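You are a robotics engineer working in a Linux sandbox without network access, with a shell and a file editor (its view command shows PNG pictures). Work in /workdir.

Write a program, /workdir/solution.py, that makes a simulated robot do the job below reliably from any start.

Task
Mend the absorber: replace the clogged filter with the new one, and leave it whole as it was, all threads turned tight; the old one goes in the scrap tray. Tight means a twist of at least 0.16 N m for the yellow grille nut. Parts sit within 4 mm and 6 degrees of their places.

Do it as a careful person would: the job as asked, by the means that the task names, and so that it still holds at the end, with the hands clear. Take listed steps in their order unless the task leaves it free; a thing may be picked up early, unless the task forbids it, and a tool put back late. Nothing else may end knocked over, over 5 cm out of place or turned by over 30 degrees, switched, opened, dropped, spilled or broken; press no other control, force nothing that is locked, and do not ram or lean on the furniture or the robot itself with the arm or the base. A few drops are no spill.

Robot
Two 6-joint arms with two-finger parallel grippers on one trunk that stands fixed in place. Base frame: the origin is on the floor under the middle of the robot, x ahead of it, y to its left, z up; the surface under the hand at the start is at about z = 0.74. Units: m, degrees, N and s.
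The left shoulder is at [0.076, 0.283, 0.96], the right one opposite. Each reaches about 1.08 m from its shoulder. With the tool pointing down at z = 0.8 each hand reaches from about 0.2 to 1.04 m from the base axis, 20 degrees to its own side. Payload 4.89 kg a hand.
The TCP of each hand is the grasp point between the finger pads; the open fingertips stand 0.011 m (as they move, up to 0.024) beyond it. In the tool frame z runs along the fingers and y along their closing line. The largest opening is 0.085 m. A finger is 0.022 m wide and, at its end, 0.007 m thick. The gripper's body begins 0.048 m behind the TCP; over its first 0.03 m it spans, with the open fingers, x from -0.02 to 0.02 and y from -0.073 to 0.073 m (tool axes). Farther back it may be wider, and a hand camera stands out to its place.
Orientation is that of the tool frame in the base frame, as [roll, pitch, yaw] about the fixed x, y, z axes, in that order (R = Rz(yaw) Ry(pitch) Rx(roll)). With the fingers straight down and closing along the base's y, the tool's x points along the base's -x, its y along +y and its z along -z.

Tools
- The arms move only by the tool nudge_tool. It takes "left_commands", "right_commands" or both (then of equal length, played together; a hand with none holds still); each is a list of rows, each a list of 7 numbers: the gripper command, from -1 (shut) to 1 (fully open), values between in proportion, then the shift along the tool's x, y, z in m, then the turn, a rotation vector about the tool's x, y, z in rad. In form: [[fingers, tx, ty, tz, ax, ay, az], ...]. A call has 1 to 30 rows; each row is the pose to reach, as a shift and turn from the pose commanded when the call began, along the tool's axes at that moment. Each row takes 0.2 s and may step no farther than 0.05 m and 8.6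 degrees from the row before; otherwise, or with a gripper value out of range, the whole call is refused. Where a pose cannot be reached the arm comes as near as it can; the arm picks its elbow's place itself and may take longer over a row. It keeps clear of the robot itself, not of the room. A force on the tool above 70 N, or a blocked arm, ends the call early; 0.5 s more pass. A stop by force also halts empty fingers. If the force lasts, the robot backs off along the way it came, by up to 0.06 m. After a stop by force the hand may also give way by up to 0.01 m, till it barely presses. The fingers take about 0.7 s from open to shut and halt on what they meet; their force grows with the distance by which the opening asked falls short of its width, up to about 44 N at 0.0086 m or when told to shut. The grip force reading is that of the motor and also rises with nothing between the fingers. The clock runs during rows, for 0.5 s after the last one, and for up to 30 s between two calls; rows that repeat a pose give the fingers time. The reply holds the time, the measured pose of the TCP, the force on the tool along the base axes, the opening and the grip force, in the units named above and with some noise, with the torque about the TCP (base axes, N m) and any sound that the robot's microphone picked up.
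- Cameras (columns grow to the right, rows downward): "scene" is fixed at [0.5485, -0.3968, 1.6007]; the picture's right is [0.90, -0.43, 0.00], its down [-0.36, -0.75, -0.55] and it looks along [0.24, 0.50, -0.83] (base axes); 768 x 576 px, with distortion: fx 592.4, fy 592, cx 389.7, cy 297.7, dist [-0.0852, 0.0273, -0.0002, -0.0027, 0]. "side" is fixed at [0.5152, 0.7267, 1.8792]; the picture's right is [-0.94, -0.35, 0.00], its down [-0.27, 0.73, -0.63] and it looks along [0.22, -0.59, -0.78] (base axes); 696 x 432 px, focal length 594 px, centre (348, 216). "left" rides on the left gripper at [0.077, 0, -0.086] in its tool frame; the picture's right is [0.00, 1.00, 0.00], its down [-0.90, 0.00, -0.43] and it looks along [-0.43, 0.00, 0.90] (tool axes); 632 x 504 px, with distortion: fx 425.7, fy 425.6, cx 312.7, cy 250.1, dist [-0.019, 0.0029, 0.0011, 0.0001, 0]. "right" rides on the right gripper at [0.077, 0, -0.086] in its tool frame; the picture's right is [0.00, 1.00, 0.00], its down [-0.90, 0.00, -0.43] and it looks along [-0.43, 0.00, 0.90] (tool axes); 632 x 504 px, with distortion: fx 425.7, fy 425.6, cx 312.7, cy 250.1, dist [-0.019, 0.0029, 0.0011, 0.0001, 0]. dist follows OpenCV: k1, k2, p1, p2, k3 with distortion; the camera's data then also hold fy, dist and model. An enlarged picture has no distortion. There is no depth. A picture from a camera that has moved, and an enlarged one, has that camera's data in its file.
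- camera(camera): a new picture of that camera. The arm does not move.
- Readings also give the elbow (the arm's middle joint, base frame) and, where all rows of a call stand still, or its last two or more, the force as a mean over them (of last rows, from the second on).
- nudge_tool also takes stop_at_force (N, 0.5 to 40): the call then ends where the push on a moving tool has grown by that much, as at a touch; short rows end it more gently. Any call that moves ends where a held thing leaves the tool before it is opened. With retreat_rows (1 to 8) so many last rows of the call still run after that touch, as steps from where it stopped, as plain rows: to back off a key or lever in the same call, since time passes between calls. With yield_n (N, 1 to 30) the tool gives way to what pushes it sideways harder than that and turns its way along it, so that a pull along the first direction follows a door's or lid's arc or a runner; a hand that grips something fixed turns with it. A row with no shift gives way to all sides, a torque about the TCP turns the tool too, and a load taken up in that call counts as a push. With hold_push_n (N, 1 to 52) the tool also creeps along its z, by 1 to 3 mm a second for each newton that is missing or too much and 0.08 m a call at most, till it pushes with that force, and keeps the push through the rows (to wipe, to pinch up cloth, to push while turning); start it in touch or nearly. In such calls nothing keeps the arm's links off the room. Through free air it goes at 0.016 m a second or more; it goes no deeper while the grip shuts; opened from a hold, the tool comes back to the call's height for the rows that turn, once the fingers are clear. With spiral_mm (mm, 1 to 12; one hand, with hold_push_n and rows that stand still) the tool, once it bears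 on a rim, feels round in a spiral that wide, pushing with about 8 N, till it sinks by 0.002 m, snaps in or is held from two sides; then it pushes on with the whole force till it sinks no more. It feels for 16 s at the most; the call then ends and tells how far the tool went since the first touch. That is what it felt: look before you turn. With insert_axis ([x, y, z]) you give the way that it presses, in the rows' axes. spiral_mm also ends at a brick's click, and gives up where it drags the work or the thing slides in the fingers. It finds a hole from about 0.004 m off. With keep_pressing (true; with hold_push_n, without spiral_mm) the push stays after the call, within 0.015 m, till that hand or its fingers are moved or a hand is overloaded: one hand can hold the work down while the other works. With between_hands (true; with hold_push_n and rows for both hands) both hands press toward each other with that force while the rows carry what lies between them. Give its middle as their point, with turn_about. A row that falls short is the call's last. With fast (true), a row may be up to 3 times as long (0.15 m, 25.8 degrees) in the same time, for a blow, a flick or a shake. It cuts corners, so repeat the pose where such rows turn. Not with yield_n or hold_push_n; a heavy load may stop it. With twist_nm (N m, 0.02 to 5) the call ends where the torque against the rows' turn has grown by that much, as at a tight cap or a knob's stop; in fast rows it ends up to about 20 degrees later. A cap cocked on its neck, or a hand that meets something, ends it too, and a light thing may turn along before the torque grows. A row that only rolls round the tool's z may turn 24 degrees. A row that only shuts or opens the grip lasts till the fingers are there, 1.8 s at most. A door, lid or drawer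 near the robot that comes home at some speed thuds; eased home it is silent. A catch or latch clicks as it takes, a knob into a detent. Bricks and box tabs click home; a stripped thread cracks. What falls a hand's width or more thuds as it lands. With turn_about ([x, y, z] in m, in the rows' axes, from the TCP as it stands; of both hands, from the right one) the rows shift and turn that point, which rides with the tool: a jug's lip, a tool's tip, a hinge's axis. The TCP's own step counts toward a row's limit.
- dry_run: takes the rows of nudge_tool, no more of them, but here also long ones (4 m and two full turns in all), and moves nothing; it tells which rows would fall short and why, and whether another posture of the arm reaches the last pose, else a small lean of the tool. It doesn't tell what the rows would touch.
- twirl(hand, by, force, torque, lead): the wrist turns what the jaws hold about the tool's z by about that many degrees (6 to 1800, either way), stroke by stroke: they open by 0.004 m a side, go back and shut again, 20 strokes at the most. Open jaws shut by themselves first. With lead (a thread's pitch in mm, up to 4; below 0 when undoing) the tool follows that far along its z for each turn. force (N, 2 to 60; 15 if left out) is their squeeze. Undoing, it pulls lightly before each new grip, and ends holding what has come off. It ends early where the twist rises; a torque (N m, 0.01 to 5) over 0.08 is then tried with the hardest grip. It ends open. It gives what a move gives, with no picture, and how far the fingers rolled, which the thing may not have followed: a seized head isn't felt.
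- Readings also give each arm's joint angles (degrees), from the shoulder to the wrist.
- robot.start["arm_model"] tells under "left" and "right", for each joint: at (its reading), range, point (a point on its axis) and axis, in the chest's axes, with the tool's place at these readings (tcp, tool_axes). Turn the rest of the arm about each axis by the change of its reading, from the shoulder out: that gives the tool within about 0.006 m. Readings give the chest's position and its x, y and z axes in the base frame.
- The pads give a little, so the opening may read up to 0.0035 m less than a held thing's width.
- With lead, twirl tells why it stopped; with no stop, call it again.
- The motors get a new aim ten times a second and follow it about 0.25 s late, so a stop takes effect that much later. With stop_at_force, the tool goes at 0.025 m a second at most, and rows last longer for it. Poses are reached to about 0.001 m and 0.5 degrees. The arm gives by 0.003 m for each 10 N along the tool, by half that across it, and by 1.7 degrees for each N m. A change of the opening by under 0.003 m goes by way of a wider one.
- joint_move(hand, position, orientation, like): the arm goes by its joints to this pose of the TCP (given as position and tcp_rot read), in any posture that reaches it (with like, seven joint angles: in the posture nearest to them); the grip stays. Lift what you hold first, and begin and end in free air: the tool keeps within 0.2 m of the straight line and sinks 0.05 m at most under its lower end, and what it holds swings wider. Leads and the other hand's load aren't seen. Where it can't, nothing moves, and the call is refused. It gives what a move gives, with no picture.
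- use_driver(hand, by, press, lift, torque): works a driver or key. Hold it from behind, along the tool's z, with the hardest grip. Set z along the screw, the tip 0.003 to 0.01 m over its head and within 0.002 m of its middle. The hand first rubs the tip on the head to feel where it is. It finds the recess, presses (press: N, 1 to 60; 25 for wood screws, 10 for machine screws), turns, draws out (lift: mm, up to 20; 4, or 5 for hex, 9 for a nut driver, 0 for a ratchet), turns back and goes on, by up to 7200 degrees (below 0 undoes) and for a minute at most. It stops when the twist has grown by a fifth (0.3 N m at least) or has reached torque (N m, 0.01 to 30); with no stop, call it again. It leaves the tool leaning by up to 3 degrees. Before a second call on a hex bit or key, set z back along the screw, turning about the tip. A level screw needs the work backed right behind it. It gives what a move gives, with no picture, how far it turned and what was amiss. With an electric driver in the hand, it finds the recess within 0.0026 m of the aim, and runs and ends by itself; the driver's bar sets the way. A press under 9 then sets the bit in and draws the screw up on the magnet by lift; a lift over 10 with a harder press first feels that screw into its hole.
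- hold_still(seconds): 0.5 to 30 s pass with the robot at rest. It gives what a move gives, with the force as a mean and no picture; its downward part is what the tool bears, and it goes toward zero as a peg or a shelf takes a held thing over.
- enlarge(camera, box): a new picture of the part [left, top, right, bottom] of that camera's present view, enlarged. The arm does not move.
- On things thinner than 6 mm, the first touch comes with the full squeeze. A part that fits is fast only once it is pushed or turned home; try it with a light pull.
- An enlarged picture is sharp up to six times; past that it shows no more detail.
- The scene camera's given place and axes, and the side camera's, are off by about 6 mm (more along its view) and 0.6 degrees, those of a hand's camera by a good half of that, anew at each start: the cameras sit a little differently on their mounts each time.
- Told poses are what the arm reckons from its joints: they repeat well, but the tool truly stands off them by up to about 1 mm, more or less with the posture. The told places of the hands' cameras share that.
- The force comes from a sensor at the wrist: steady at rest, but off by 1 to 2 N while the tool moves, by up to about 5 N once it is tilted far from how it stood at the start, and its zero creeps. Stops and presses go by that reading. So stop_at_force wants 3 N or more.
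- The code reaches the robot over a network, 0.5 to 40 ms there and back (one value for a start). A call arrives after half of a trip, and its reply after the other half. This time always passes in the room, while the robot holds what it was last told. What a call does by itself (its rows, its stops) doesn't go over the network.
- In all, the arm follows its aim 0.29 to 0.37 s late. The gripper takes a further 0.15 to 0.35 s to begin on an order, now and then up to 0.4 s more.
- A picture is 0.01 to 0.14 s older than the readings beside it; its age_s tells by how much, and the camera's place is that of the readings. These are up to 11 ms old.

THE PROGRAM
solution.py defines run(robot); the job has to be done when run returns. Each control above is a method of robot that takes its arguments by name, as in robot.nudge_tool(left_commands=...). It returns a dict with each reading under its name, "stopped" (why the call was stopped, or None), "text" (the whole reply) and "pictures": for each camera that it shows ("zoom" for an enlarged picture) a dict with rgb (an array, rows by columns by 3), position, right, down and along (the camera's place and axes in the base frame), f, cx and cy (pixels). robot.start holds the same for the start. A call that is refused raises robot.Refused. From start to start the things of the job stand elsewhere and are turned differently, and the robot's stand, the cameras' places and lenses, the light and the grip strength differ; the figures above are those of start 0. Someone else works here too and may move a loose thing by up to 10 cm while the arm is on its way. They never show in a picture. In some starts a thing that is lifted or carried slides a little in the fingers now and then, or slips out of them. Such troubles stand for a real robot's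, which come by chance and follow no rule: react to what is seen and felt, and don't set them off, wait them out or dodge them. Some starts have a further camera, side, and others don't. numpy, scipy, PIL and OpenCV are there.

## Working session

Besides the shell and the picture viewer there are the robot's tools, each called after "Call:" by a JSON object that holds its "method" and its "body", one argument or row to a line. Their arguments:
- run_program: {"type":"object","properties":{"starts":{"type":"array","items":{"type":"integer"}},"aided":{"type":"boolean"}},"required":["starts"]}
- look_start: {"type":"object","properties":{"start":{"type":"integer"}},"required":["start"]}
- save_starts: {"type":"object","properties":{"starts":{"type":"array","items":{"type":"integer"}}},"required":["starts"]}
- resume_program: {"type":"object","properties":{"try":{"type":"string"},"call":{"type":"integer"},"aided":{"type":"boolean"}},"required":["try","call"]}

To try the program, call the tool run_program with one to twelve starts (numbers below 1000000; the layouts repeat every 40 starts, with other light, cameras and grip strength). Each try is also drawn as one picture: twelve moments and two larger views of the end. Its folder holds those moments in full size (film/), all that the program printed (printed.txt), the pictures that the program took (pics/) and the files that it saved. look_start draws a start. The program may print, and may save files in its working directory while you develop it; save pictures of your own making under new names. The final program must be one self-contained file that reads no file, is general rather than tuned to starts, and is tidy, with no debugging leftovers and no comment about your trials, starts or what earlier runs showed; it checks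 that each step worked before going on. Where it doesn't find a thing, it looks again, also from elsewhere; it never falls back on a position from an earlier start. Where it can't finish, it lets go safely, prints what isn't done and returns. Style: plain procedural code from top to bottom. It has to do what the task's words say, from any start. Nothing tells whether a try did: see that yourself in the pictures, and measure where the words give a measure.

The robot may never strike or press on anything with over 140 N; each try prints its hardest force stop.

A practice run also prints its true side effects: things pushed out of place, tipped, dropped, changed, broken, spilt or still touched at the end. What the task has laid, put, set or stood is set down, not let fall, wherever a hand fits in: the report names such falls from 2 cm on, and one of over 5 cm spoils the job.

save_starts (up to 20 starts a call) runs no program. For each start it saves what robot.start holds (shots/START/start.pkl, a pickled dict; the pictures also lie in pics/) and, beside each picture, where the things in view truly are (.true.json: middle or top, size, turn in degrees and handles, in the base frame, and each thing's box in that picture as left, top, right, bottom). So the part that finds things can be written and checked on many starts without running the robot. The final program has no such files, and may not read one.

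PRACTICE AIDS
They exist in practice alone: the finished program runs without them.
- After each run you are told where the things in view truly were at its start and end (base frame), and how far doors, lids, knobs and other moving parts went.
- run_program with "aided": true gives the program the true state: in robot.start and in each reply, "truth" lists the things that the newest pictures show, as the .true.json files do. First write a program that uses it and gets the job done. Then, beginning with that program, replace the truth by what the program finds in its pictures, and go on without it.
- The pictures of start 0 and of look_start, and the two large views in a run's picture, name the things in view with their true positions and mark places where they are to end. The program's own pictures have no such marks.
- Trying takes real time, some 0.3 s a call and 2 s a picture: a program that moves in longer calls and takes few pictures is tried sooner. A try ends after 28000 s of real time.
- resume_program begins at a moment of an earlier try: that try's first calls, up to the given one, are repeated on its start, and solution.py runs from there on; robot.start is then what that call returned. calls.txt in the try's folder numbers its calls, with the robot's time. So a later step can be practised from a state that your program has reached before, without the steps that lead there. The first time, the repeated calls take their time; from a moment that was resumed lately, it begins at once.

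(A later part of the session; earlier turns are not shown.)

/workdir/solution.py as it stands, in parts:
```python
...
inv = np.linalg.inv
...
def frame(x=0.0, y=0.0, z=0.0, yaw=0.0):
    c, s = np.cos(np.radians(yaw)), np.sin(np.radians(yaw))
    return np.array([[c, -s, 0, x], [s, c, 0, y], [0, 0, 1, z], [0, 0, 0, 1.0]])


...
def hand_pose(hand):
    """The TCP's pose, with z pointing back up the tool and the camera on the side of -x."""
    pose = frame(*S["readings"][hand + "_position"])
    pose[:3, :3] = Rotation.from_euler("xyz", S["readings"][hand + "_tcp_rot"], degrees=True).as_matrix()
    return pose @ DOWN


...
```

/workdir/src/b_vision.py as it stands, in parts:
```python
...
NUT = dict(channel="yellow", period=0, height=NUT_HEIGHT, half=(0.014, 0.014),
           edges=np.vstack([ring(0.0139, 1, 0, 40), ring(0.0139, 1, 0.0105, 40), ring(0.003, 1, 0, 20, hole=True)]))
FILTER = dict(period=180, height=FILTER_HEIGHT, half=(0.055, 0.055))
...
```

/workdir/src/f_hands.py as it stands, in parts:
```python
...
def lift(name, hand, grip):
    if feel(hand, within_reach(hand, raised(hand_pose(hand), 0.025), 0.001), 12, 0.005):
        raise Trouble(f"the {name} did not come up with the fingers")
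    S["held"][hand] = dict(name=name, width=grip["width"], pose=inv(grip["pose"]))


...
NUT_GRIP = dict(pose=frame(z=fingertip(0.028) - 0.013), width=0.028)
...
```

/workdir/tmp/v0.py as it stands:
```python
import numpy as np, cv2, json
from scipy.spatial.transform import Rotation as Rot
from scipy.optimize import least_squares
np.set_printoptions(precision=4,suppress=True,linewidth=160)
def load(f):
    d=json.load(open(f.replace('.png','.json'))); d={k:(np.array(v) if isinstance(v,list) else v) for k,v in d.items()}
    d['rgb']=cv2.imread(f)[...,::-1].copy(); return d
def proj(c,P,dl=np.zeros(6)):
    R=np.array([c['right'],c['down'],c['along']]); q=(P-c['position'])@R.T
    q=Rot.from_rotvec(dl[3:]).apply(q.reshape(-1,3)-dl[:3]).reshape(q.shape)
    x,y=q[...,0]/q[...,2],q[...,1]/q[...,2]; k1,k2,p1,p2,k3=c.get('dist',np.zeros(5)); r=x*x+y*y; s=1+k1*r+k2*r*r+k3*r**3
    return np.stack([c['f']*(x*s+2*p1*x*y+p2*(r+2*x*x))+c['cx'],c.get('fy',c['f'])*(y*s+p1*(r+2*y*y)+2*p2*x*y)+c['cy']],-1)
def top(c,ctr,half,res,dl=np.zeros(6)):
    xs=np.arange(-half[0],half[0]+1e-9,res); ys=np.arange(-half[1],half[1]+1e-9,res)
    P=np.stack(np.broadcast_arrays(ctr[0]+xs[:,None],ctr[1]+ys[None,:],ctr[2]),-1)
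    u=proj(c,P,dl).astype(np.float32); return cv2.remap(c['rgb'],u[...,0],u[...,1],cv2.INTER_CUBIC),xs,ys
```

```bash
cd /workdir && cat src/f_hands.py
```

```text
# ---------------------------------------------------------------- picking up and setting down

HELD = (30, 30, 10, 15, 15, 30)  # how far a part's pose in the fingers may give
ASIDE = [(0, 0), (0.0015, 0), (-0.0015, 0), (0, 0.0015), (0, -0.0015)]  # successive aims at a tight fit


def gripping(hand, width):
    return max(width - 0.0035, 0.0005) < opening(hand) < width + 0.004


def pick(name, hand, grip):
    """Look once more from close by, grip the part and lift it."""
    S["fingers"][hand] = grip["width"] + ROOM
    travel(hand, within_reach(hand, raised(S["parts"][name] @ grip["pose"], 0.06)))
    view = picture(hand)
    pose = fit(view, name, S["parts"][name], FLAT, (12, 7, 4, 2.5))
    if merit(view, name, pose) < 0.45:
        raise Trouble(f"the {name} is no longer where it was seen")
    goal = remember(name, pose) @ grip["pose"]
    move(hand, raised(goal, 0.025))
    if feel(hand, goal, 5, 0.003) and hand_pose(hand)[2, 3] > goal[2, 3] + 0.003:
        raise Trouble(f"the fingers met something on their way to the {name}")
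    set_fingers(hand, 0)
    if not gripping(hand, grip["width"]):
        raise Trouble(f"the fingers shut to {opening(hand):.4f} m, which is not the {name}")
    lift(name, hand, grip)


def lift(name, hand, grip):
    if feel(hand, within_reach(hand, raised(hand_pose(hand), 0.025), 0.001), 12, 0.005):
        raise Trouble(f"the {name} did not come up with the fingers")
    S["held"][hand] = dict(name=name, width=grip["width"], pose=inv(grip["pose"]))


def in_hand(hand, view):
    """The pose of the held part in the hand, as the picture shows it."""
    held = S["held"][hand]
    name, at = held["name"], view["tool"] @ DOWN
    if not gripping(hand, held["width"]):
        raise Trouble(f"the {name} is not between the fingers")
    best, best_merit = None, 0.5
    for shift, turn in product((0, 0.006, -0.006, 0.012, -0.012), (0, 8, -8, 16, -16)):
        guess = at @ motion((shift, 0, 0), (0, turn, 0)) @ held["pose"]
        pose = fit(view, name, guess, HELD, (14, 8, 4, 2.5))
        share, in_view = agreement(view, name, pose)
        if share > best_merit and in_view > 0.15:
            best, best_merit = pose, share
        if best_merit > 0.75:
            break
    if best is None:
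        raise Trouble(f"the picture does not show how the {name} lies in the fingers")
    held["pose"] = inv(at) @ best
    return held["pose"]


def land(hand, goal, slack):
    """Lower what is held till it rests, giving way to the side; gives its height over the goal."""
    free = press(hand)
    stuck = 0
    while stuck < 3:
        before = hand_pose(hand)[2, 3]
        touched = feel(hand, raised(goal, -0.005))
        at = hand_pose(hand)
        if not touched or at[2, 3] < goal[2, 3] + slack:
            break
        stuck += 1 if at[2, 3] > before - 0.001 else 0.25
        push = (press(hand, 0.001) - free)[:2]
        goal = frame(*at[:2, 3] - goal[:2, 3] + np.clip(0.0003 * push, -0.001, 0.001)) @ goal
    return hand_pose(hand)[2, 3] - goal[2, 3]


def release(hand, width):
    """Open the fingers a little and draw them up."""
    set_fingers(hand, width + ROOM)
    held = S["held"].pop(hand, None)
    if held:
        S["parts"][held["name"]] = hand_pose(hand) @ held["pose"]
    move(hand, within_reach(hand, raised(hand_pose(hand), 0.03), 0.001), 0.01)


def put(hand, target, place):
    """Set the held part down in a pose, and let go only when it is felt to rest there."""
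    held = S["held"][hand]
    name = held["name"]
    rim_height = {"mat": MAT + 0.005, "tray": MAT + 0.022, "housing": STUD_TOP if name == "grille" else 0.002}[place]
    clear = S["level"] + rim_height + SHAPES[name]["height"] + 0.008 - target[2, 3]
    travel(hand, within_reach(hand, raised(target @ inv(held["pose"]), clear + 0.02)))
    for aim in ASIDE if place == "housing" else ASIDE[:1]:
        goal = frame(*aim) @ target @ inv(in_hand(hand, picture(hand)))
        hover = within_reach(hand, raised(goal, clear), 0.0005)
        if feel(hand, hover, 6, 0.005):
            raise Trouble(f"the {name} met something over the {place}")
        if abs(land(hand, goal, 0.002)) < 0.003:
            release(hand, held["width"])
            S["parts"][name] = target
            return
        move(hand, within_reach(hand, raised(goal, clear + 0.005)), 0.005)
    raise Trouble(f"the {name} does not come to rest where it should")


def let_go(hand):
    """After a trouble: set down what a hand still holds, and draw the hand up."""
    held = S["held"].get(hand)
    if held and gripping(hand, held["width"]):
        spots, costs = destinations(held["name"], "mat")
        good, strains = feasible(hand, spots @ inv(held["pose"]), held["name"], held["width"])
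        if good.any():
            spot = spots[np.where(good, costs + strains, np.inf).argmin()]
            travel(hand, within_reach(hand, raised(spot @ inv(held["pose"]), 0.06)))
        at = hand_pose(hand)
        feel(hand, raised(at, S["level"] - HOUSING_ABOVE_TABLE + 0.02 - at[2, 3]), 4, 0.003)
    if held or hand_pose(hand)[2, 3] < S["level"] + CRUISE - 0.01:
        release(hand, min(opening(hand), OPEN - ROOM))


# ---------------------------------------------------------------- the nuts

NUT_GRIP = dict(pose=frame(z=fingertip(0.028) - 0.013), width=0.028)
THREAD = 0.0055  # how far a nut travels between the start of the thread and its seat
STROKE = 2 * ROLL_LIMIT


def over_nut(hand, nut, turn):
    """The upright hand's pose for gripping a nut, with the last joint so far from its middle."""
    pose = frame(*nut[:3, 3]) @ NUT_GRIP["pose"]
    return pose @ frame(yaw=posture(hand, pose)[0] + turn)


def regrip(hand, goal):
    """Open round a nut, roll to the start of a stroke and shut again; gives the twist read when open."""
    if opening(hand) < NUT_GRIP["width"] + 0.005:
        set_fingers(hand, NUT_GRIP["width"] + 0.012)
    back = wrist_yaw(hand, hand_pose(hand)) - wrist_yaw(hand, goal)
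    if abs(back) > 5:
        roll(hand, back)
    move(hand, goal)
    zero = S["readings"][hand + "_torque"][2]
    set_fingers(hand, 0)
    if not gripping(hand, NUT_GRIP["width"]):
        raise Trouble(f"the fingers shut to {opening(hand):.4f} m, which is not the nut")
    return zero


def on_thread(hand):
    """Pull lightly at the gripped nut: does it hold the hand back?"""
    for _ in range(3):
        before = hand_pose(hand)[2, 3]
        press(hand, -0.0015)
        if hand_pose(hand)[2, 3] < before + 0.0006 and S["readings"][hand + "_mean force"][2] < S["weight"] - 2:
            press(hand, 0.001)
            return True
    return False


def unscrew(name, hand):
    """Turn a nut off its stud, stroke by stroke, and lift it."""
    nut = locate(name, hand)
    start = over_nut(hand, nut, -ROLL_LIMIT)
    S["fingers"][hand] = NUT_GRIP["width"] + ROOM
    travel(hand, within_reach(hand, raised(start, 0.022), 0.0005))
    S["weight"] = press(hand)[2]
    if feel(hand, start, 5, 0.003):
        raise Trouble(f"the fingers met something on their way to the {name}")
    for _ in range(12):
        regrip(hand, over_nut(hand, S["parts"][name], -ROLL_LIMIT))
        stopped = roll(hand, -STROKE)
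        if stopped:
            raise Trouble(f"undoing the {name} was stopped: {stopped}")
        S["parts"][name] = raised(S["parts"][name], PITCH * STROKE / 360)
        if not on_thread(hand):
            return lift(name, hand, dict(NUT_GRIP, pose=inv(frame(*hand_pose(hand)[:3, 3])) @ hand_pose(hand) @ NUT_GRIP["pose"]))
    raise Trouble(f"the {name} does not come off")


def find_stud(name, view):
    """The seat of a nut, corrected by where the picture shows the tip of its stud."""
    tip = raised(seat(name), STUD_TOP - PLATE - NUT_HEIGHT)
    for guess in search(view, "stud", tip, 0.005, count=2):
        pose = fit(view, "stud", guess, FLAT, (4, 2.5))
        if merit(view, "stud", pose) > 0.7:
            return frame(*pose[:2, 3], seat(name)[2, 3])
    return seat(name)


def start_thread(name, hand):
    """Set the held nut on its stud and turn it till it is felt to have caught; gives the nut's seat."""
    for aim in ASIDE:
        travel(hand, within_reach(hand, raised(over_nut(hand, seat(name), ROLL_LIMIT), 0.035)))
        view = picture(hand)
        held, home = in_hand(hand, view), find_stud(name, view)
        if tilt_of(held) > 6 or np.abs(held[:3, 3] + NUT_GRIP["pose"][:3, 3]).max() > 0.003:
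            raise Trouble(f"the {name} lies askew in the fingers")
        goal = frame(*aim) @ over_nut(hand, raised(home, THREAD), ROLL_LIMIT) @ inv(frame(*held[:3, 3]) @ NUT_GRIP["pose"])
        move(hand, within_reach(hand, raised(goal, 0.008), 0.0005), 0.01)
        S["weight"] = press(hand)[2]
        if abs(land(hand, goal, 0.001)) < 0.004:
            press(hand, 0.0015)
            roll(hand, STROKE, twist_nm=0.1)
            if on_thread(hand):
                S["held"].pop(hand)
                S["parts"][name] = raised(home, THREAD - PITCH * STROKE / 360)
                return home
    raise Trouble(f"the {name} does not catch on its thread")


def tighten(hand, zero):
    """Turn the gripped nut on in small steps; tells whether the twist has reached TIGHT."""
    twists = [0, 0]
    while min(twists[-2:]) < TIGHT:
        pose = hand_pose(hand)
        at_limit = wrist_yaw(hand, pose) - posture(hand, pose)[0] < -ROLL_LIMIT - 12
        if at_limit or (len(twists) > 14 and np.mean(twists[-3:]) < 0.08):
            return False
        play(hand, [(0, 0, 0, 0, 0, np.radians(2 if twists[-1] > TIGHT - 0.05 else 5))] * 2)
        twists.append(S["readings"][hand + "_torque"][2] - zero)
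    return True


def screw_on(name, hand):
    """Run the held nut down its stud and tighten it."""
    home = start_thread(name, hand)
    angle, snug = STROKE, False
    for _ in range(12):
        S["parts"][name] = raised(home, max(THREAD - PITCH * angle / 360, 0))
        zero = regrip(hand, over_nut(hand, raised(S["parts"][name], 0.0005), ROLL_LIMIT))
        before = wrist_yaw(hand, hand_pose(hand))
        press(hand, 0.0005)
        snug = snug or bool(roll(hand, STROKE, twist_nm=0.1))
        tight = snug and tighten(hand, zero)
        angle += before - wrist_yaw(hand, hand_pose(hand))
        if tight:
            release(hand, NUT_GRIP["width"])
            if PITCH * angle / 360 < THREAD - 0.002:
                raise Trouble(f"the {name} jammed after {angle / 360:.1f} turns")
            S["parts"][name] = home
            return
        snug = snug and S["readings"][hand + "_torque"][2] - zero > 0.08
    raise Trouble(f"the {name} does not get tight")


# ---------------------------------------------------------------- the job

def in_place(name, place):
    """Look whether a part that was just set down lies where it belongs."""
    if place == "mat":
        return True
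    meant = S["parts"][name]
    pose = locate(name)
    if place == "tray":
        return gap(pose, meant) < 0.015 and abs(pose[2, 3] - meant[2, 3]) < 0.003
    return gap(pose, meant) < 0.0035 and abs(pose[2, 3] - meant[2, 3]) < 0.003


def carry_once(name, place):
    """Take a part to a place, or to a spot on the way if no one grip serves; tells if it got there."""
    if "nut" in name and gap(S["parts"][name], seat(name)) < 0.005:
        hand = fitter(name)
        unscrew(name, hand)
        held = S["held"][hand]
        spots, costs = destinations(name, "mat")
        good, strains = feasible(hand, spots @ inv(held["pose"]), name, held["width"])
        if not good.any():
            raise Trouble(f"there is no room on the mat for the {name}")
        put(hand, spots[np.where(good, costs + strains, np.inf).argmin()], "mat")
        return place == "mat"
    if place == "tray":
        locate("tray")
    locate(name)
    way, stop = plan(name, place), place
    if way is None:
        way, stop = plan(name, "mat"), "mat"
    if way is None:
        raise Trouble(f"neither hand can grip the {name} where it lies")
    hand, grip, target = way
    if stop == "housing" and "nut" not in name:
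        target = inv(S["parts"]["housing"]) @ target
        target = locate("housing", hand) @ target
    pick(name, hand, grip)
    if stop == "housing" and "nut" in name:
        screw_on(name, hand)
    else:
        put(hand, target, stop)
    return stop == place and in_place(name, place)


def bring(name, place):
    """Get a part to a place, beginning anew from where it lies whenever something goes wrong."""
    reason = "it did not stay where it was set"
    for _ in range(8):
        try:
            if carry_once(name, place):
                return
        except (Trouble, S["robot"].Refused) as trouble:
            reason = trouble
            print(f"{name}: {trouble}")
            for hand in SIDE:
                let_go(hand)
    raise Trouble(reason)


def survey():
    """Find the absorber, the tray, the new filter and the free room on the mat."""
    find_absorber()
    housing = S["parts"]["housing"]
    for name in ("left nut", "right nut", "dust filter", "clogged filter"):
        S["parts"][name] = seat(name)
    views = []
    for hand in ("right", "left"):
        beside = housing @ frame(-0.06, 0.22 * SIDE[hand], MAT)
        views.append(look(hand, beside, 0.33))
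    for name in ("tray", "new filter"):
        S["parts"][name] = raised(housing, MAT + SHAPES[name]["height"])
        for view in views:
            pose = recognise(view, name, housing, 0.45)
            if pose is not None:
                remember(name, pose)
                break
        else:
            locate(name)
    map_mat(views)


def begin(robot):
    start = robot.start
    S.clear()
    S.update(robot=robot, readings=dict(start), mount={}, parts={}, held={}, level=TABLE + HOUSING_ABOVE_TABLE)
    S["fingers"] = {hand: OPEN for hand in SIDE}
    S["shoulder"] = {hand: np.add(start["chest position"], start["arm_model"][hand]["point"][0]) for hand in SIDE}
    S["eye in tool"] = {hand: inv(hand_pose(hand) @ DOWN) @ eye_of(start["pictures"][hand]) for hand in SIDE}


def run(robot):
    begin(robot)
    steps = [("left nut", "mat"), ("right nut", "mat"), ("grille", "mat"), ("dust filter", "mat"),
             ("clogged filter", "tray"), ("new filter", "housing"), ("dust filter", "housing"),
             ("grille", "housing"), ("right nut", "housing"), ("left nut", "housing")]
    try:
        survey()
        while steps:
            bring(*steps[0])
            steps.pop(0)
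        print("The filter is changed, the absorber is whole and both nuts are tight.")
    except (Trouble, robot.Refused) as trouble:
        print(f"Stopped: {trouble}.")
        print("Not done: " + ", ".join(f"{name} to the {place}" for name, place in steps) + ".")
    for hand in SIDE:
        let_go(hand)
        rest(hand)
```

```bash
cd /workdir && sed -i 's/ring(0.0139, 1, 0.0105, 40)/ring(0.0139, 1, 0.009, 40)/' src/b_vision.py && python - <<'E'
import re
p='src/f_hands.py'
s=open(p).read()
s=s.replace('''return lift(name, hand, dict(NUT_GRIP, pose=inv(frame(*hand_pose(hand)[:3, 3])) @ hand_pose(hand) @ NUT_GRIP["pose"]))''','''return lift(name, hand, NUT_GRIP)''')
open(p,'w').write(s)
E
cat > build.sh <<'E'
#!/bin/sh
cd /workdir
if [ "$1" = final ]; then cat src/[a-f]_*.py > solution.py; else cat src/[a-f]_*.py src/dev_shim.py > solution.py; fi
python -m pyflakes solution.py 2>/dev/null | head; python -c "import ast;ast.parse(open('/workdir/solution.py').read())"; wc -l solution.py
E
chmod +x build.sh; ./build.sh; grep -n "mean force" runs/015_start0/log.txt | head -3; ls runs/015_start0; nproc
```

```text
1160 solution.py
calls.txt
film
film.png
log.txt
pics
printed.txt
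solution.py
state.pkl
2
```

Call:
{"method": "run_program", "body": {
  "starts": [0],
  "aided": true
}}

```text
start 0: the program ran to its end; ended at 486 s after 289 calls; force stops 0; side effects: none; picture: runs/016_start0/film.png
truly, at the start (base frame, m): new filter middle [0.905, -0.075, 0.761], turned -90.0 degrees; white dust filter middle [0.82, 0.12, 0.817], turned -90.0 degrees; blue grille middle [0.82, 0.12, 0.837], turned -90.0 degrees; yellow grille nut middle [0.82, 0.193, 0.839], turned -90.0 degrees; yellow grille nut middle [0.82, 0.047, 0.839], turned -90.0 degrees; scrap tray top [0.738, -0.15, 0.756], turned -90.0 degrees; scrap tray middle [0.738, -0.15, 0.763], turned -90.0 degrees
truly, at the end (base frame, m): new filter middle [0.905, -0.075, 0.761], turned -90.0 degrees; white dust filter middle [0.82, 0.12, 0.817], turned -90.0 degrees; blue grille middle [0.82, 0.12, 0.837], turned -90.0 degrees; yellow grille nut middle [0.692, 0.16, 0.76], turned 51.0 degrees; yellow grille nut middle [0.82, 0.047, 0.839], turned -90.0 degrees; scrap tray top [0.738, -0.15, 0.756], turned -90.0 degrees
left nut: the left nut does not come to rest where it should
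left nut: the left nut does not come to rest where it should
left nut: the left nut does not come to rest where it should
left nut: the left nut does not come to rest where it should
left nut: the left nut does not come to rest where it should
left nut: the left nut does not come to rest where it should
left nut: the left nut does not come to rest where it should
left nut: the left nut does not come to rest where it should
Stopped: the left nut does not come to rest where it should.
Not done: left nut to the mat, right nut to the mat, grille to the mat, dust filter to the mat, clogged filter to the tray, new filter to the housing, dust filter to the housing, grille to the housing, right nut to the housing, left nut to the housing.
```

```bash
cd /workdir && head -150 runs/016_start0/log.txt | cut -c1-230
```

```text
   1 t2 r n8 [0.4998 -0.4498 1.0501] yaw -0.0 lean 0.1 -0.0 F[0.0, 0.2, 0.0] Tz0.0 w0.0853 q6 -22  
   2 t4 l n8 [0.7193 0.1503 1.1518] yaw -0.0 lean 0.1 0.1 F[-0.2, 0.4, -0.3] Tz0.01 w0.0853 q6 11  
   3 picture left
  recognise grille r 0.4 [0.8182 0.1195 0.8331] yaw 0.1 lean -0.1 0.4 [0.91 0.7 ] T[0.82, 0.12, 0.837] yaw -90.0 tilt 0 5.6s
   4 t12 l n5 [0.8194 0.1193 1.0333] yaw -0.0 lean -0.1 -0.1 F[0.2, 0.3, 0.1] Tz0.0 w0.0853 q6 12  
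   5 picture left
  recognise grille r 0.05 [0.8156 0.1194 0.8335] yaw 0.2 lean -0.2 0.2 [0.94 0.67] T[0.82, 0.12, 0.837] yaw -90.0 tilt 0 1.1s
   6 t14 l n3 [0.8153 0.1197 1.0341] yaw -12.2 lean -0.1 -0.1 F[0.4, -0.4, -0.1] Tz-0.01 w0.0853 q6 0  
   7 picture left
   8 t16 l n7 [0.8157 0.1194 0.9334] yaw -12.2 lean -0.1 -0.1 F[0.4, 0.0, 0.1] Tz0.02 w0.0853 q6 0  
   9 picture left
   10 t19 l n13 [0.8156 0.1195 0.9333] yaw -102.5 lean 0.3 0.2 F[0.0, -0.1, 0.1] Tz0.01 w0.0853 q6 -90  
   11 picture left
   12 t24 l n22 [0.8157 0.1196 0.9335] yaw 70.3 lean -0.1 0.0 F[0.6, 0.3, -0.2] Tz0.0 w0.0853 q6 82  
   13 t26 l n2 [0.8157 0.1196 0.9336] yaw 77.5 lean -0.1 0.0 F[0.5, 0.0, -0.3] Tz0.0 w0.0853 q6 90  
   14 picture left
> solve_mount left
  recognise grille r 0.03 [0.8156 0.1203 0.8335] yaw 0.2 lean -0.2 0.3 [0.94 0.67] T[0.82, 0.12, 0.837] yaw -90.0 tilt 0 0.5s
  recognise grille r 0.03 [0.8149 0.1208 0.8346] yaw 0.2 lean -0.3 0.0 [0.91 0.65] T[0.82, 0.12, 0.837] yaw -90.0 tilt 0 0.5s
  recognise grille r 0.03 [0.8191 0.1260 0.8345] yaw 0.3 lean -0.4 -0.4 [0.88 0.62] T[0.82, 0.12, 0.837] yaw -90.0 tilt 0 0.5s
  recognise grille r 0.03 [0.8197 0.1163 0.8346] yaw 0.2 lean 0.5 0.2 [0.89 0.65] T[0.82, 0.12, 0.837] yaw -90.0 tilt 0 0.5s
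< solve_mount [0.8195 0.1211 0.8327] yaw 0.2 lean 0.0 0.0
> touch_handle
   15 t31 l n15 [0.8194 0.1209 0.8864] yaw -11.9 lean -0.0 -0.1 F[0.2, 0.3, 0.1] Tz0.02 w0.0000 q6 0  
   16 t32 l n3 [0.8194 0.1209 0.8866] yaw -11.9 lean -0.0 -0.2 F[0.28, 0.22, 0.36] Tz0.01 w0.0000 q6 0  
   17 t35 l n14 [0.8198 0.1208 0.8702] yaw -11.9 lean -0.0 -0.1 F[-0.2, 0.4, 1.0] Tz0.02 w0.0000 q6 0 {'stop_at_force': 4} STOP stopped in row 12 (left hand): the force on the tool changed by as much as was asked; the commanded po
   18 t37 l n3 [0.8198 0.1208 0.8702] yaw -11.9 lean -0.0 -0.2 F[-0.33, 0.12, 2.5] Tz0.01 w0.0000 q6 0  
   19 t38 l n4 [0.8193 0.1208 0.9115] yaw -11.9 lean 0.2 0.3 F[0.2, -0.1, -0.5] Tz0.0 w0.0000 q6 0  
< touch_handle 0.827
> solve_mount left
  recognise grille r 0.03 [0.8199 0.1209 0.8318] yaw 0.2 lean -0.1 0.5 [0.94 0.67] T[0.82, 0.12, 0.837] yaw -90.0 tilt 0 0.5s
  recognise grille r 0.03 [0.8195 0.1211 0.8328] yaw 0.2 lean -0.1 0.2 [0.91 0.65] T[0.82, 0.12, 0.837] yaw -90.0 tilt 0 0.5s
  recognise grille r 0.03 [0.8193 0.1213 0.8327] yaw 0.3 lean -0.2 -0.6 [0.88 0.62] T[0.82, 0.12, 0.837] yaw -90.0 tilt 0 0.6s
  recognise grille r 0.03 [0.8195 0.1209 0.8328] yaw 0.2 lean 0.3 0.3 [0.89 0.65] T[0.82, 0.12, 0.837] yaw -90.0 tilt 0 0.6s
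< solve_mount [0.8195 0.1211 0.8310] yaw 0.2 lean 0.0 0.0
   20 t44 l n15 [0.5001 0.4502 1.0493] yaw -0.5 lean -0.1 -0.1 F[0.0, -0.2, 0.1] Tz0.0 w0.0000 q6 -22  
   21 t48 r n16 [0.7515 0.0729 1.0312] yaw 27.1 lean -0.2 -0.1 F[0.3, -0.1, -0.2] Tz0.01 w0.0853 q6 -1  
   22 picture right
   23 t49 r n4 [0.7790 0.0924 0.9308] yaw 27.0 lean 0.2 0.0 F[0.2, 0.0, -0.2] Tz0.02 w0.0853 q6 -0  
   24 picture right
   25 t52 r n13 [0.7799 0.0927 0.9310] yaw -62.5 lean -0.0 -0.1 F[0.2, -0.2, -0.2] Tz0.02 w0.0853 q6 89  
   26 picture right
   27 t58 r n22 [0.7799 0.0924 0.9309] yaw 109.3 lean -0.1 0.1 F[0.2, 0.1, 0.0] Tz0.0 w0.0853 q6 -83  
   28 t58 r n2 [0.7792 0.0930 0.9312] yaw 117.2 lean -0.1 0.0 F[0.0, -0.1, -0.2] Tz0.0 w0.0853 q6 -90  
   29 picture right
> solve_mount right
  recognise grille r 0.03 [0.8145 0.1190 0.8403] yaw 0.4 lean 0.4 0.9 [0.88 0.7 ] T[0.82, 0.12, 0.837] yaw -90.0 tilt 0 0.5s
  recognise grille r 0.03 [0.8146 0.1188 0.8416] yaw 0.4 lean 0.3 0.6 [0.9  0.61] T[0.82, 0.12, 0.837] yaw -90.0 tilt 0 0.5s
  recognise grille r 0.03 [0.8183 0.1258 0.8414] yaw 0.3 lean 0.1 0.2 [0.83 0.54] T[0.82, 0.12, 0.837] yaw -90.0 tilt 0 0.5s
  recognise grille r 0.03 [0.8210 0.1146 0.8408] yaw 0.2 lean -0.2 0.0 [0.91 0.63] T[0.82, 0.12, 0.837] yaw -90.0 tilt 0 0.5s
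< solve_mount [0.8198 0.1202 0.8311] yaw 0.3 lean 0.0 0.0
   30 t64 r n16 [0.7605 -0.0999 1.0813] yaw -0.2 lean 0.5 0.3 F[-0.1, 0.7, -0.1] Tz0.0 w0.0853 q6 15  
   31 picture right
   32 t68 r n12 [0.5019 -0.4512 1.0504] yaw 0.4 lean 0.1 -0.2 F[0.5, 0.6, 0.1] Tz0.0 w0.0853 q6 -22  
   33 t70 l n9 [0.7592 0.3425 1.0831] yaw 0.4 lean 0.1 -0.1 F[-0.1, 0.1, 0.1] Tz0.0 w0.0853 q6 -4  
   34 picture left
  recognise tray r 0.45 [0.7378 -0.1502 0.7740] yaw 0.4 lean 0.0 0.0 [0.77 1.  ] T[0.738, -0.15, 0.756] yaw -90.0 tilt None 2.4s
  recognise new filter r 0.45 [0.9096 -0.0738 0.7580] yaw 0.1 lean 0.0 0.0 [0.74 1.  ] T[0.905, -0.075, 0.761] yaw -90.0 tilt 0 4.8s
> bring left nut mat
> unscrew left nut left
> locate left nut left
   35 t79 l n6 [0.8193 0.1945 0.9661] yaw -0.0 lean 0.1 -0.0 F[0.2, 0.3, -0.3] Tz0.01 w0.0853 q6 7  
   36 picture left
  recognise left nut r 0.12 [0.8194 0.1945 0.8470] yaw 15.8 lean 0.0 0.0 [0.96 1.  ] T[0.82, 0.193, 0.839] yaw -90.0 tilt 0 T[0.82, 0.047, 0.839] yaw -90.0 tilt 0 0.1s
< locate [0.8194 0.1945 0.8470] yaw -0.0 lean 0.0 0.0
   37 t84 l n22 [0.8198 0.1944 0.8790] yaw -156.9 lean -0.2 0.1 F[0.0, -0.1, 0.3] Tz0.01 w0.0464 q6 -150  
   38 t85 l n1 [0.8186 0.1949 0.8788] yaw -156.9 lean 0.4 -0.1 F[-0.1, -0.1, 0.1] Tz0.0 w0.0464 q6 -150  
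   39 t86 l n3 [0.8187 0.1948 0.8788] yaw -156.9 lean 0.4 -0.1 F[0.09, 0.03, 0.01] Tz0.0 w0.0464 q6 -150  
   40 t89 l n8 [0.8200 0.1943 0.8562] yaw -156.9 lean -0.1 0.2 F[0.3, 0.1, 0.8] Tz0.02 w0.0464 q6 -150 {'stop_at_force': 5} 
   41 t90 l n2 [0.8190 0.1948 0.8572] yaw -156.4 lean -0.3 -0.3 F[0.6, 0.0, 0.2] Tz0.01 w0.0464 q6 -150  
   42 t92 l n3 [0.8194 0.1936 0.8576] yaw -156.4 lean -0.5 -0.4 F[1.16, -2.02, 0.05] Tz-0.01 w0.0275 q6 -150  
   43 t95 l n14 [0.8194 0.1939 0.8581] yaw 143.5 lean 0.1 -0.3 F[-0.3, -0.4, 2.9] Tz-0.03 w0.0275 q6 150  
   44 t96 l n3 [0.8194 0.1939 0.8581] yaw 143.4 lean 0.1 -0.3 F[0.31, -0.11, 0.29] Tz0.03 w0.0275 q6 150  
   45 t98 l n3 [0.8195 0.1940 0.8582] yaw 143.3 lean 0.2 -0.3 F[0.42, 0.0, -4.49] Tz0.03 w0.0275 q6 150  
   46 t99 l n3 [0.8195 0.1940 0.8581] yaw 143.3 lean 0.2 -0.3 F[-0.53, -0.08, -3.59] Tz-0.02 w0.0275 q6 150  
   47 t101 l n3 [0.8188 0.1946 0.8594] yaw 143.3 lean -0.2 -0.2 F[0.0, -0.06, -1.2] Tz0.0 w0.0403 q6 150  
   48 t104 l n14 [0.8187 0.1948 0.8594] yaw -156.9 lean -0.1 -0.3 F[-0.2, -0.1, -0.1] Tz0.01 w0.0403 q6 -150  
   49 t105 l n2 [0.8197 0.1941 0.8574] yaw -156.7 lean -0.1 -0.3 F[-0.1, 0.3, 0.4] Tz0.01 w0.0403 q6 -150  
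   50 t107 l n3 [0.8199 0.1939 0.8574] yaw -156.7 lean 0.1 0.1 F[0.3, -0.63, 0.19] Tz-0.01 w0.0275 q6 -150  
   51 t110 l n14 [0.8200 0.1938 0.8581] yaw 143.5 lean 0.1 0.2 F[-0.4, 0.6, 3.1] Tz-0.02 w0.0275 q6 150  
   52 t112 l n3 [0.8200 0.1938 0.8581] yaw 143.4 lean 0.1 0.2 F[0.18, 0.0, 0.4] Tz0.02 w0.0275 q6 150  
   53 t113 l n3 [0.8200 0.1938 0.8582] yaw 143.3 lean 0.1 0.2 F[0.26, -0.18, -4.73] Tz-0.01 w0.0275 q6 150  
   54 t114 l n3 [0.8200 0.1938 0.8581] yaw 143.3 lean 0.1 0.2 F[-0.68, -0.08, -3.46] Tz0.0 w0.0275 q6 150  
   55 t116 l n3 [0.8198 0.1939 0.8592] yaw 143.3 lean 0.1 0.2 F[-0.1, -0.09, -1.1] Tz0.0 w0.0403 q6 150  
   56 t119 l n14 [0.8199 0.1939 0.8590] yaw -156.8 lean -0.1 0.1 F[0.3, -0.2, 0.1] Tz0.01 w0.0403 q6 -150  
   57 t120 l n2 [0.8192 0.1942 0.8581] yaw -156.8 lean -0.1 0.1 F[0.5, -0.2, -0.1] Tz0.01 w0.0403 q6 -150  
   58 t122 l n3 [0.8194 0.1938 0.8583] yaw -156.8 lean -0.2 -0.1 F[1.01, -1.35, 0.27] Tz0.02 w0.0275 q6 -150  
   59 t126 l n14 [0.8194 0.1943 0.8592] yaw 143.5 lean 0.1 -0.1 F[0.1, -1.4, 2.4] Tz-0.03 w0.0275 q6 150  
   60 t127 l n3 [0.8193 0.1943 0.8593] yaw 143.3 lean 0.0 -0.1 F[0.75, -0.85, -1.66] Tz0.03 w0.0275 q6 150  
   61 t128 l n3 [0.8194 0.1943 0.8593] yaw 143.3 lean -0.0 -0.2 F[0.29, -0.58, -5.2] Tz-0.03 w0.0275 q6 150  
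   62 t129 l n3 [0.8194 0.1943 0.8593] yaw 143.3 lean -0.0 -0.2 F[-0.53, -0.31, -3.74] Tz-0.02 w0.0275 q6 150  
   63 t131 l n3 [0.8194 0.1942 0.8602] yaw 143.3 lean -0.0 -0.2 F[-0.15, -0.1, -0.82] Tz0.01 w0.0399 q6 150  
   64 t134 l n14 [0.8195 0.1942 0.8605] yaw -156.8 lean -0.2 -0.1 F[-0.3, -0.2, 0.5] Tz0.0 w0.0399 q6 -150  
   65 t135 l n2 [0.8184 0.1947 0.8594] yaw -156.7 lean 0.3 -0.3 F[0.1, 0.0, 0.2] Tz0.0 w0.0399 q6 -150  
   66 t137 l n3 [0.8192 0.1936 0.8593] yaw -156.8 lean 0.4 0.1 F[1.32, -2.34, 0.28] Tz0.02 w0.0275 q6 -150  
   67 t141 l n14 [0.8193 0.1943 0.8602] yaw 143.4 lean 0.1 0.2 F[-0.4, -0.3, 2.4] Tz-0.03 w0.0275 q6 150  
   68 t142 l n3 [0.8193 0.1943 0.8602] yaw 143.3 lean 0.1 0.2 F[0.17, -0.26, 0.41] Tz0.03 w0.0275 q6 150  
   69 t143 l n3 [0.8193 0.1943 0.8603] yaw 143.2 lean 0.1 0.2 F[0.36, -0.36, -4.34] Tz0.0 w0.0275 q6 150  
   70 t144 l n3 [0.8193 0.1943 0.8603] yaw 143.2 lean 0.1 0.2 F[-0.63, -0.26, -3.49] Tz-0.01 w0.0275 q6 150  
   71 t146 l n3 [0.8193 0.1945 0.8611] yaw 143.2 lean 0.1 0.2 F[-0.09, -0.13, -1.03] Tz0.0 w0.0399 q6 150  
   72 t149 l n14 [0.8195 0.1946 0.8607] yaw -157.0 lean 0.2 -0.0 F[-0.1, 0.2, 0.0] Tz0.0 w0.0399 q6 -150  
   73 t150 l n2 [0.8192 0.1945 0.8601] yaw -156.8 lean 0.2 -0.0 F[0.2, -0.3, 0.0] Tz0.0 w0.0399 q6 -150  
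   74 t152 l n3 [0.8194 0.1940 0.8603] yaw -156.8 lean 0.3 -0.1 F[0.85, -1.36, 0.1] Tz0.01 w0.0275 q6 -150  
   75 t156 l n14 [0.8195 0.1942 0.8611] yaw 143.1 lean -0.1 -0.1 F[2.9, -2.2, 1.7] Tz-0.02 w0.0275 q6 150  
   76 t157 l n3 [0.8194 0.1943 0.8611] yaw 143.2 lean -0.2 -0.1 F[4.27, -2.38, -2.1] Tz0.01 w0.0275 q6 150  
   77 t158 l n3 [0.8194 0.1943 0.8611] yaw 143.2 lean -0.2 -0.1 F[3.9, -2.35, -0.11] Tz0.0 w0.0275 q6 150  
   78 t160 l n3 [0.8194 0.1943 0.8612] yaw 143.2 lean -0.3 -0.0 F[0.09, -0.12, -0.32] Tz0.01 w0.0399 q6 150  
   79 t164 l n14 [0.8194 0.1944 0.8612] yaw -156.7 lean -0.1 0.1 F[0.0, -0.2, -0.1] Tz0.01 w0.0399 q6 -150  
   80 t165 l n2 [0.8194 0.1945 0.8603] yaw -156.6 lean 0.3 -0.1 F[-0.1, 0.1, 0.2] Tz0.01 w0.0399 q6 -150  
   81 t166 l n3 [0.8196 0.1941 0.8606] yaw -156.7 lean 0.3 -0.2 F[0.46, -0.91, 0.18] Tz0.0 w0.0275 q6 -150  
   82 t170 l n14 [0.8194 0.1942 0.8610] yaw 143.0 lean -0.0 0.0 F[2.9, -2.2, 1.7] Tz-0.03 w0.0275 q6 150  
   83 t171 l n3 [0.8194 0.1943 0.8610] yaw 143.1 lean -0.1 -0.0 F[3.74, -1.96, -2.08] Tz-0.02 w0.0275 q6 150  
   84 t172 l n3 [0.8193 0.1943 0.8610] yaw 143.1 lean -0.1 -0.0 F[3.36, -1.9, -0.15] Tz-0.02 w0.0275 q6 150  
   85 t174 l n3 [0.8194 0.1943 0.8611] yaw 143.1 lean -0.1 -0.0 F[-0.04, -0.06, -0.06] Tz0.0 w0.0399 q6 150  
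   86 t178 l n14 [0.8185 0.1944 0.8609] yaw -156.5 lean 0.1 -0.2 F[-0.1, 0.0, -0.1] Tz-0.01 w0.0399 q6 -150  
   87 t179 l n2 [0.8199 0.1949 0.8621] yaw -156.6 lean 0.2 -0.1 F[-0.2, -0.2, -0.4] Tz0.0 w0.0399 q6 -150  
   88 t181 l n3 [0.8204 0.1943 0.8621] yaw -157.0 lean 0.2 0.2 F[1.09, -1.68, -0.23] Tz0.01 w0.0275 q6 -150  
   89 t184 l n14 [0.8203 0.1944 0.8629] yaw 143.4 lean -0.2 0.3 F[1.7, -3.7, 1.5] Tz0.0 w0.0275 q6 150  
   90 t186 l n3 [0.8203 0.1943 0.8629] yaw 143.1 lean 0.0 0.4 F[0.29, -0.76, 0.26] Tz0.01 w0.0275 q6 150  
   91 t187 l n3 [0.8203 0.1940 0.8647] yaw 143.1 lean -0.1 0.5 F[-0.43, -2.76, -0.81] Tz0.0 w0.0275 q6 150  
   92 t188 l n3 [0.8194 0.1949 0.8664] yaw 143.1 lean 0.1 0.4 F[-0.18, 0.03, -0.32] Tz0.0 w0.0275 q6 150  
   93 t190 l n6 [0.8197 0.1949 0.8914] yaw 143.1 lean 0.0 0.4 F[0.1, -0.5, -0.6] Tz-0.01 w0.0275 q6 150 {'stop_at_force': 12} 
> put left [0.6874 0.1607 0.7680] yaw 0.2 lean 0.0 0.0 mat
   94 t195 l n22 [0.6872 0.1602 0.8679] yaw 0.4 lean 0.1 -0.2 F[0.1, -0.1, 0.5] Tz0.02 w0.0275 q6 12  
   95 t196 l n3 [0.6876 0.1612 0.8101] yaw -0.1 lean -0.0 -0.2 F[0.0, 0.5, 0.3] Tz0.01 w0.0275 q6 11  
   96 picture left
> in_hand left
< in_hand [-0.0034 0.0003 -0.0063] yaw 5.2 lean 0.2 0.4
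   97 t198 l n5 [0.6902 0.1598 0.7875] yaw -4.9 lean -0.0 -0.2 F[-0.3, 0.1, 0.3] Tz0.01 w0.0275 q6 6 {'stop_at_force': 6} 
   98 t199 l n3 [0.6902 0.1598 0.7877] yaw -4.9 lean -0.0 -0.2 F[-0.16, 0.07, 0.03] Tz0.01 w0.0275 q6 6  
   99 t201 l n10 [0.6914 0.1600 0.7780] yaw -4.9 lean -0.6 -0.3 F[0.1, -0.4, 0.5] Tz0.0 w0.0275 q6 6 {'stop_at_force': 4} STOP stopped in row 7 (left hand): the force on the tool changed by as much as was asked; the commanded pose
   100 t202 l n3 [0.6914 0.1600 0.7780] yaw -4.9 lean -0.6 -0.3 F[-0.65, 0.0, 2.74] Tz0.0 w0.0275 q6 6  
   101 t204 l n5 [0.6913 0.1600 0.7780] yaw -4.9 lean -0.6 -0.3 F[0.1, 0.1, 1.0] Tz0.0 w0.0275 q6 6 {'stop_at_force': 4} STOP stopped in row 3 (left hand): the force on the tool changed by as much as was asked; the commanded pose 
   102 t205 l n3 [0.6913 0.1600 0.7779] yaw -4.9 lean -0.6 -0.3 F[-0.08, 0.12, 2.43] Tz0.01 w0.0275 q6 6  
   103 t206 l n5 [0.6911 0.1597 0.7779] yaw -4.9 lean -0.2 -0.6 F[0.6, 0.3, 0.6] Tz0.01 w0.0275 q6 6 {'stop_at_force': 4} STOP stopped in row 3 (left hand): the force on the tool changed by as much as was asked; the commanded pose
   104 t207 l n3 [0.6911 0.1596 0.7779] yaw -4.9 lean -0.2 -0.6 F[-0.12, 0.4, 2.4] Tz0.01 w0.0275 q6 6  
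   105 t208 l n5 [0.6911 0.1596 0.7779] yaw -4.9 lean -0.2 -0.6 F[0.8, 0.2, 0.9] Tz0.01 w0.0275 q6 6 {'stop_at_force': 4} STOP stopped in row 3 (left hand): the force on the tool changed by as much as was asked; the commanded pose
   106 t209 l n3 [0.6911 0.1596 0.7779] yaw -4.9 lean -0.2 -0.6 F[-0.27, 0.39, 2.41] Tz0.01 w0.0275 q6 6  
   107 t211 l n4 [0.6908 0.1596 0.7916] yaw -5.3 lean -0.3 -0.2 F[0.1, -0.5, -0.7] Tz0.0 w0.0275 q6 6  
! put the left nut does not come to rest where it should
   108 t212 l n4 [0.6906 0.1609 0.8344] yaw -4.8 lean -0.3 -0.3 F[-0.1, 0.2, -0.4] Tz0.0 w0.0275 q6 6  
   109 t217 l n22 [0.6908 0.1606 0.7780] yaw -4.8 lean -0.3 -0.3 F[0.0, 0.2, 0.3] Tz0.01 w0.0275 q6 6 {'stop_at_force': 4} STOP stopped in row 21 (left hand): the force on the tool changed by as much as was asked; the commanded po
   110 t219 l n3 [0.6908 0.1606 0.7780] yaw -4.8 lean -0.3 -0.3 F[-0.05, 0.0, 0.1] Tz0.02 w0.0451 q6 6  
   111 t221 l n5 [0.6908 0.1607 0.8079] yaw -4.8 lean -0.3 -0.3 F[0.1, -0.2, -0.5] Tz0.0 w0.0451 q6 6  
> locate left nut
   112 t223 l n7 [0.6871 0.1610 0.9176] yaw -0.1 lean 0.1 -0.0 F[0.1, 0.1, -0.7] Tz0.0 w0.0853 q6 11  
   113 picture left
  recognise left nut r 0.12 [0.6895 0.1615 0.7717] yaw 7.3 lean 0.0 0.0 [0.92 1.  ] T[0.691, 0.16, 0.76] yaw 64.0 tilt 0 T[0.82, 0.047, 0.839] yaw -90.0 tilt 0 0.1s
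< locate [0.6895 0.1615 0.7717] yaw 0.0 lean 0.0 0.0
> pick left nut left
```

```bash
cd /workdir && cat tmp/vt.py; grep -n "in_hand \[" runs/016_start0/log.txt | head -20; grep "recognise left nut" runs/016_start0/log.txt | cut -c1-150; ls runs/016_start0/pics | head -50
```

```text
import sys,json,time,glob,pickle; sys.path.insert(0,'tmp')
import v0
for _f in sorted(glob.glob('src/[a-f]_*.py')): exec(open(_f).read())
np.set_printoptions(precision=4,suppress=True,linewidth=170)
RUN={}
def use(run):
    d=pickle.load(open(glob.glob('runs/%s*/state.pkl'%run)[0] if not run.startswith('runs') else run+'/state.pkl','rb')); RUN.clear(); RUN.update(d); RUN['dir']=glob.glob('runs/%s'%run)[0]
    S.update(mount=d['mount'],level=d['level'],parts={},held={}); S['eye in tool']=d['eye']; S['shoulder']={'left':np.array([0.06,0.42,0.96]),'right':np.array([0.06,-0.42,0.96])}
    RUN['by']={v['n']:v for v in d['views']}
    return sorted(RUN['by'])
def V(n):
    i=RUN['by'][n]; fs=sorted([f for f in glob.glob(RUN['dir']+'/pics/*.png') if not f.split('/')[-1].startswith('000')],key=lambda f:int(f.split('/')[-1].split('_')[0])); f=fs[sorted(RUN['by']).index(n)]
    v=make_view(v0.load(f),i['hand'],i['opening']); v['info']=i; return v
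def draw(v,items=(),z=1,crop=None):
    im=v['rgb'].copy(); im[v['clear']<0.5]=(im[v['clear']<0.5]*0.8+[0,30,0]).astype(np.uint8)
    im=cv2.resize(im,None,fx=z,fy=z,interpolation=cv2.INTER_CUBIC)
    for shape,pose in items:
        if pose is None: continue
        m=match_edges(v,shape,pose,3); good=(m[3]>0.2)&(np.abs(misfit(v,pose,m))<1.3*m[3])
        if len(good)==0: continue
        for p,g in zip(project(v,carry(pose,m[0])),good): cv2.circle(im,tuple(((p+.5)*z*16-8).round().astype(int)),20,(0,255,0) if g else (255,0,255),-1,cv2.LINE_AA,4)
    if crop:
        c=(project(v,items[0][1][:3,3])*z).astype(int); a,b=crop*z,int(crop*z*504/632); im=np.pad(im,((b,b),(a,a),(0,0)))[c[1]:c[1]+2*b,c[0]:c[0]+2*a]
    return im
def sheet(ims,cols,out='tmp/m.jpg',w=632):
    ims=[cv2.resize(a,(w,int(w*504/632)),interpolation=cv2.INTER_AREA) for a in ims]
    while len(ims)%cols: ims.append(0*ims[0])
    cv2.imwrite(out,np.vstack([np.hstack(ims[i:i+cols]) for i in range(0,len(ims),cols)])[...,::-1])
def P(T):
    if T is None: return 'None'
    l,y=lean_and_yaw(T); return '[%.4f %.4f %.4f] yaw %.2f lean %.2f %.2f'%(*T[:3,3],y,*l[:2])
128:< in_hand [-0.0034 0.0003 -0.0063] yaw 5.2 lean 0.2 0.4
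161:< in_hand [-0.0014 0.0000 -0.0088] yaw 2.4 lean 4.3 1.5
194:< in_hand [-0.0020 0.0005 -0.0083] yaw 9.5 lean -1.1 1.6
227:< in_hand [-0.0011 0.0001 -0.0097] yaw 4.4 lean 3.4 1.4
260:< in_hand [-0.0013 0.0003 -0.0092] yaw 0.3 lean 0.7 2.1
293:< in_hand [-0.0010 0.0003 -0.0096] yaw -0.8 lean 0.4 1.2
326:< in_hand [-0.0015 0.0005 -0.0091] yaw -2.3 lean -1.6 1.9
359:< in_hand [-0.0017 0.0003 -0.0091] yaw -1.1 lean 0.3 1.3
  recognise left nut r 0.12 [0.8194 0.1945 0.8470] yaw 15.8 lean 0.0 0.0 [0.96 1.  ] T[0.82, 0.193, 0.839] yaw -90.0 tilt 0 T[0.82, 0.047, 0.839] yaw 
  recognise left nut r 0.12 [0.6895 0.1615 0.7717] yaw 7.3 lean 0.0 0.0 [0.92 1.  ] T[0.691, 0.16, 0.76] yaw 64.0 tilt 0 T[0.82, 0.047, 0.839] yaw -90
  recognise left nut r 0.12 [0.6894 0.1597 0.7719] yaw 1.9 lean 0.0 0.0 [0.9 1. ] T[0.691, 0.159, 0.76] yaw 62.0 tilt 0 T[0.82, 0.047, 0.839] yaw -90.
  recognise left nut r 0.12 [0.6899 0.1598 0.7726] yaw 8.2 lean 0.0 0.0 [0.89 1.  ] T[0.692, 0.159, 0.76] yaw 53.0 tilt 0 T[0.82, 0.047, 0.839] yaw -9
  recognise left nut r 0.12 [0.6894 0.1601 0.7721] yaw -7.5 lean 0.0 0.0 [0.85 1.  ] T[0.691, 0.159, 0.76] yaw 48.0 tilt 0 T[0.82, 0.047, 0.839] yaw -
  recognise left nut r 0.12 [0.6898 0.1604 0.7725] yaw -5.3 lean 0.0 0.0 [0.9 1. ] T[0.692, 0.159, 0.76] yaw 47.0 tilt 0 T[0.82, 0.047, 0.839] yaw -90
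  recognise left nut r 0.12 [0.6905 0.1611 0.7725] yaw 8.4 lean 0.0 0.0 [0.9 1. ] T[0.693, 0.16, 0.76] yaw 48.0 tilt 0 T[0.82, 0.047, 0.839] yaw -90.0
  recognise left nut r 0.12 [0.6902 0.1617 0.7729] yaw -10.1 lean 0.0 0.0 [0.9 1. ] T[0.692, 0.16, 0.76] yaw 50.0 tilt 0 T[0.82, 0.047, 0.839] yaw -90
000_left.json
000_left.png
000_right.json
000_right.png
000_scene.json
000_scene.png
000_side.json
000_side.png
003_left.json
003_left.png
006_left.json
006_left.png
008_left.json
008_left.png
010_left.json
010_left.png
013_left.json
013_left.png
017_left.json
017_left.png
028_right.json
028_right.png
031_right.json
031_right.png
033_right.json
033_right.png
037_right.json
037_right.png
040_right.json
040_right.png
044_left.json
044_left.png
047_left.json
047_left.png
122_left.json
122_left.png
142_left.json
142_left.png
144_left.json
144_left.png
151_left.json
151_left.png
170_left.json
170_left.png
172_left.json
172_left.png
178_left.json
178_left.png
197_left.json
197_left.png
```

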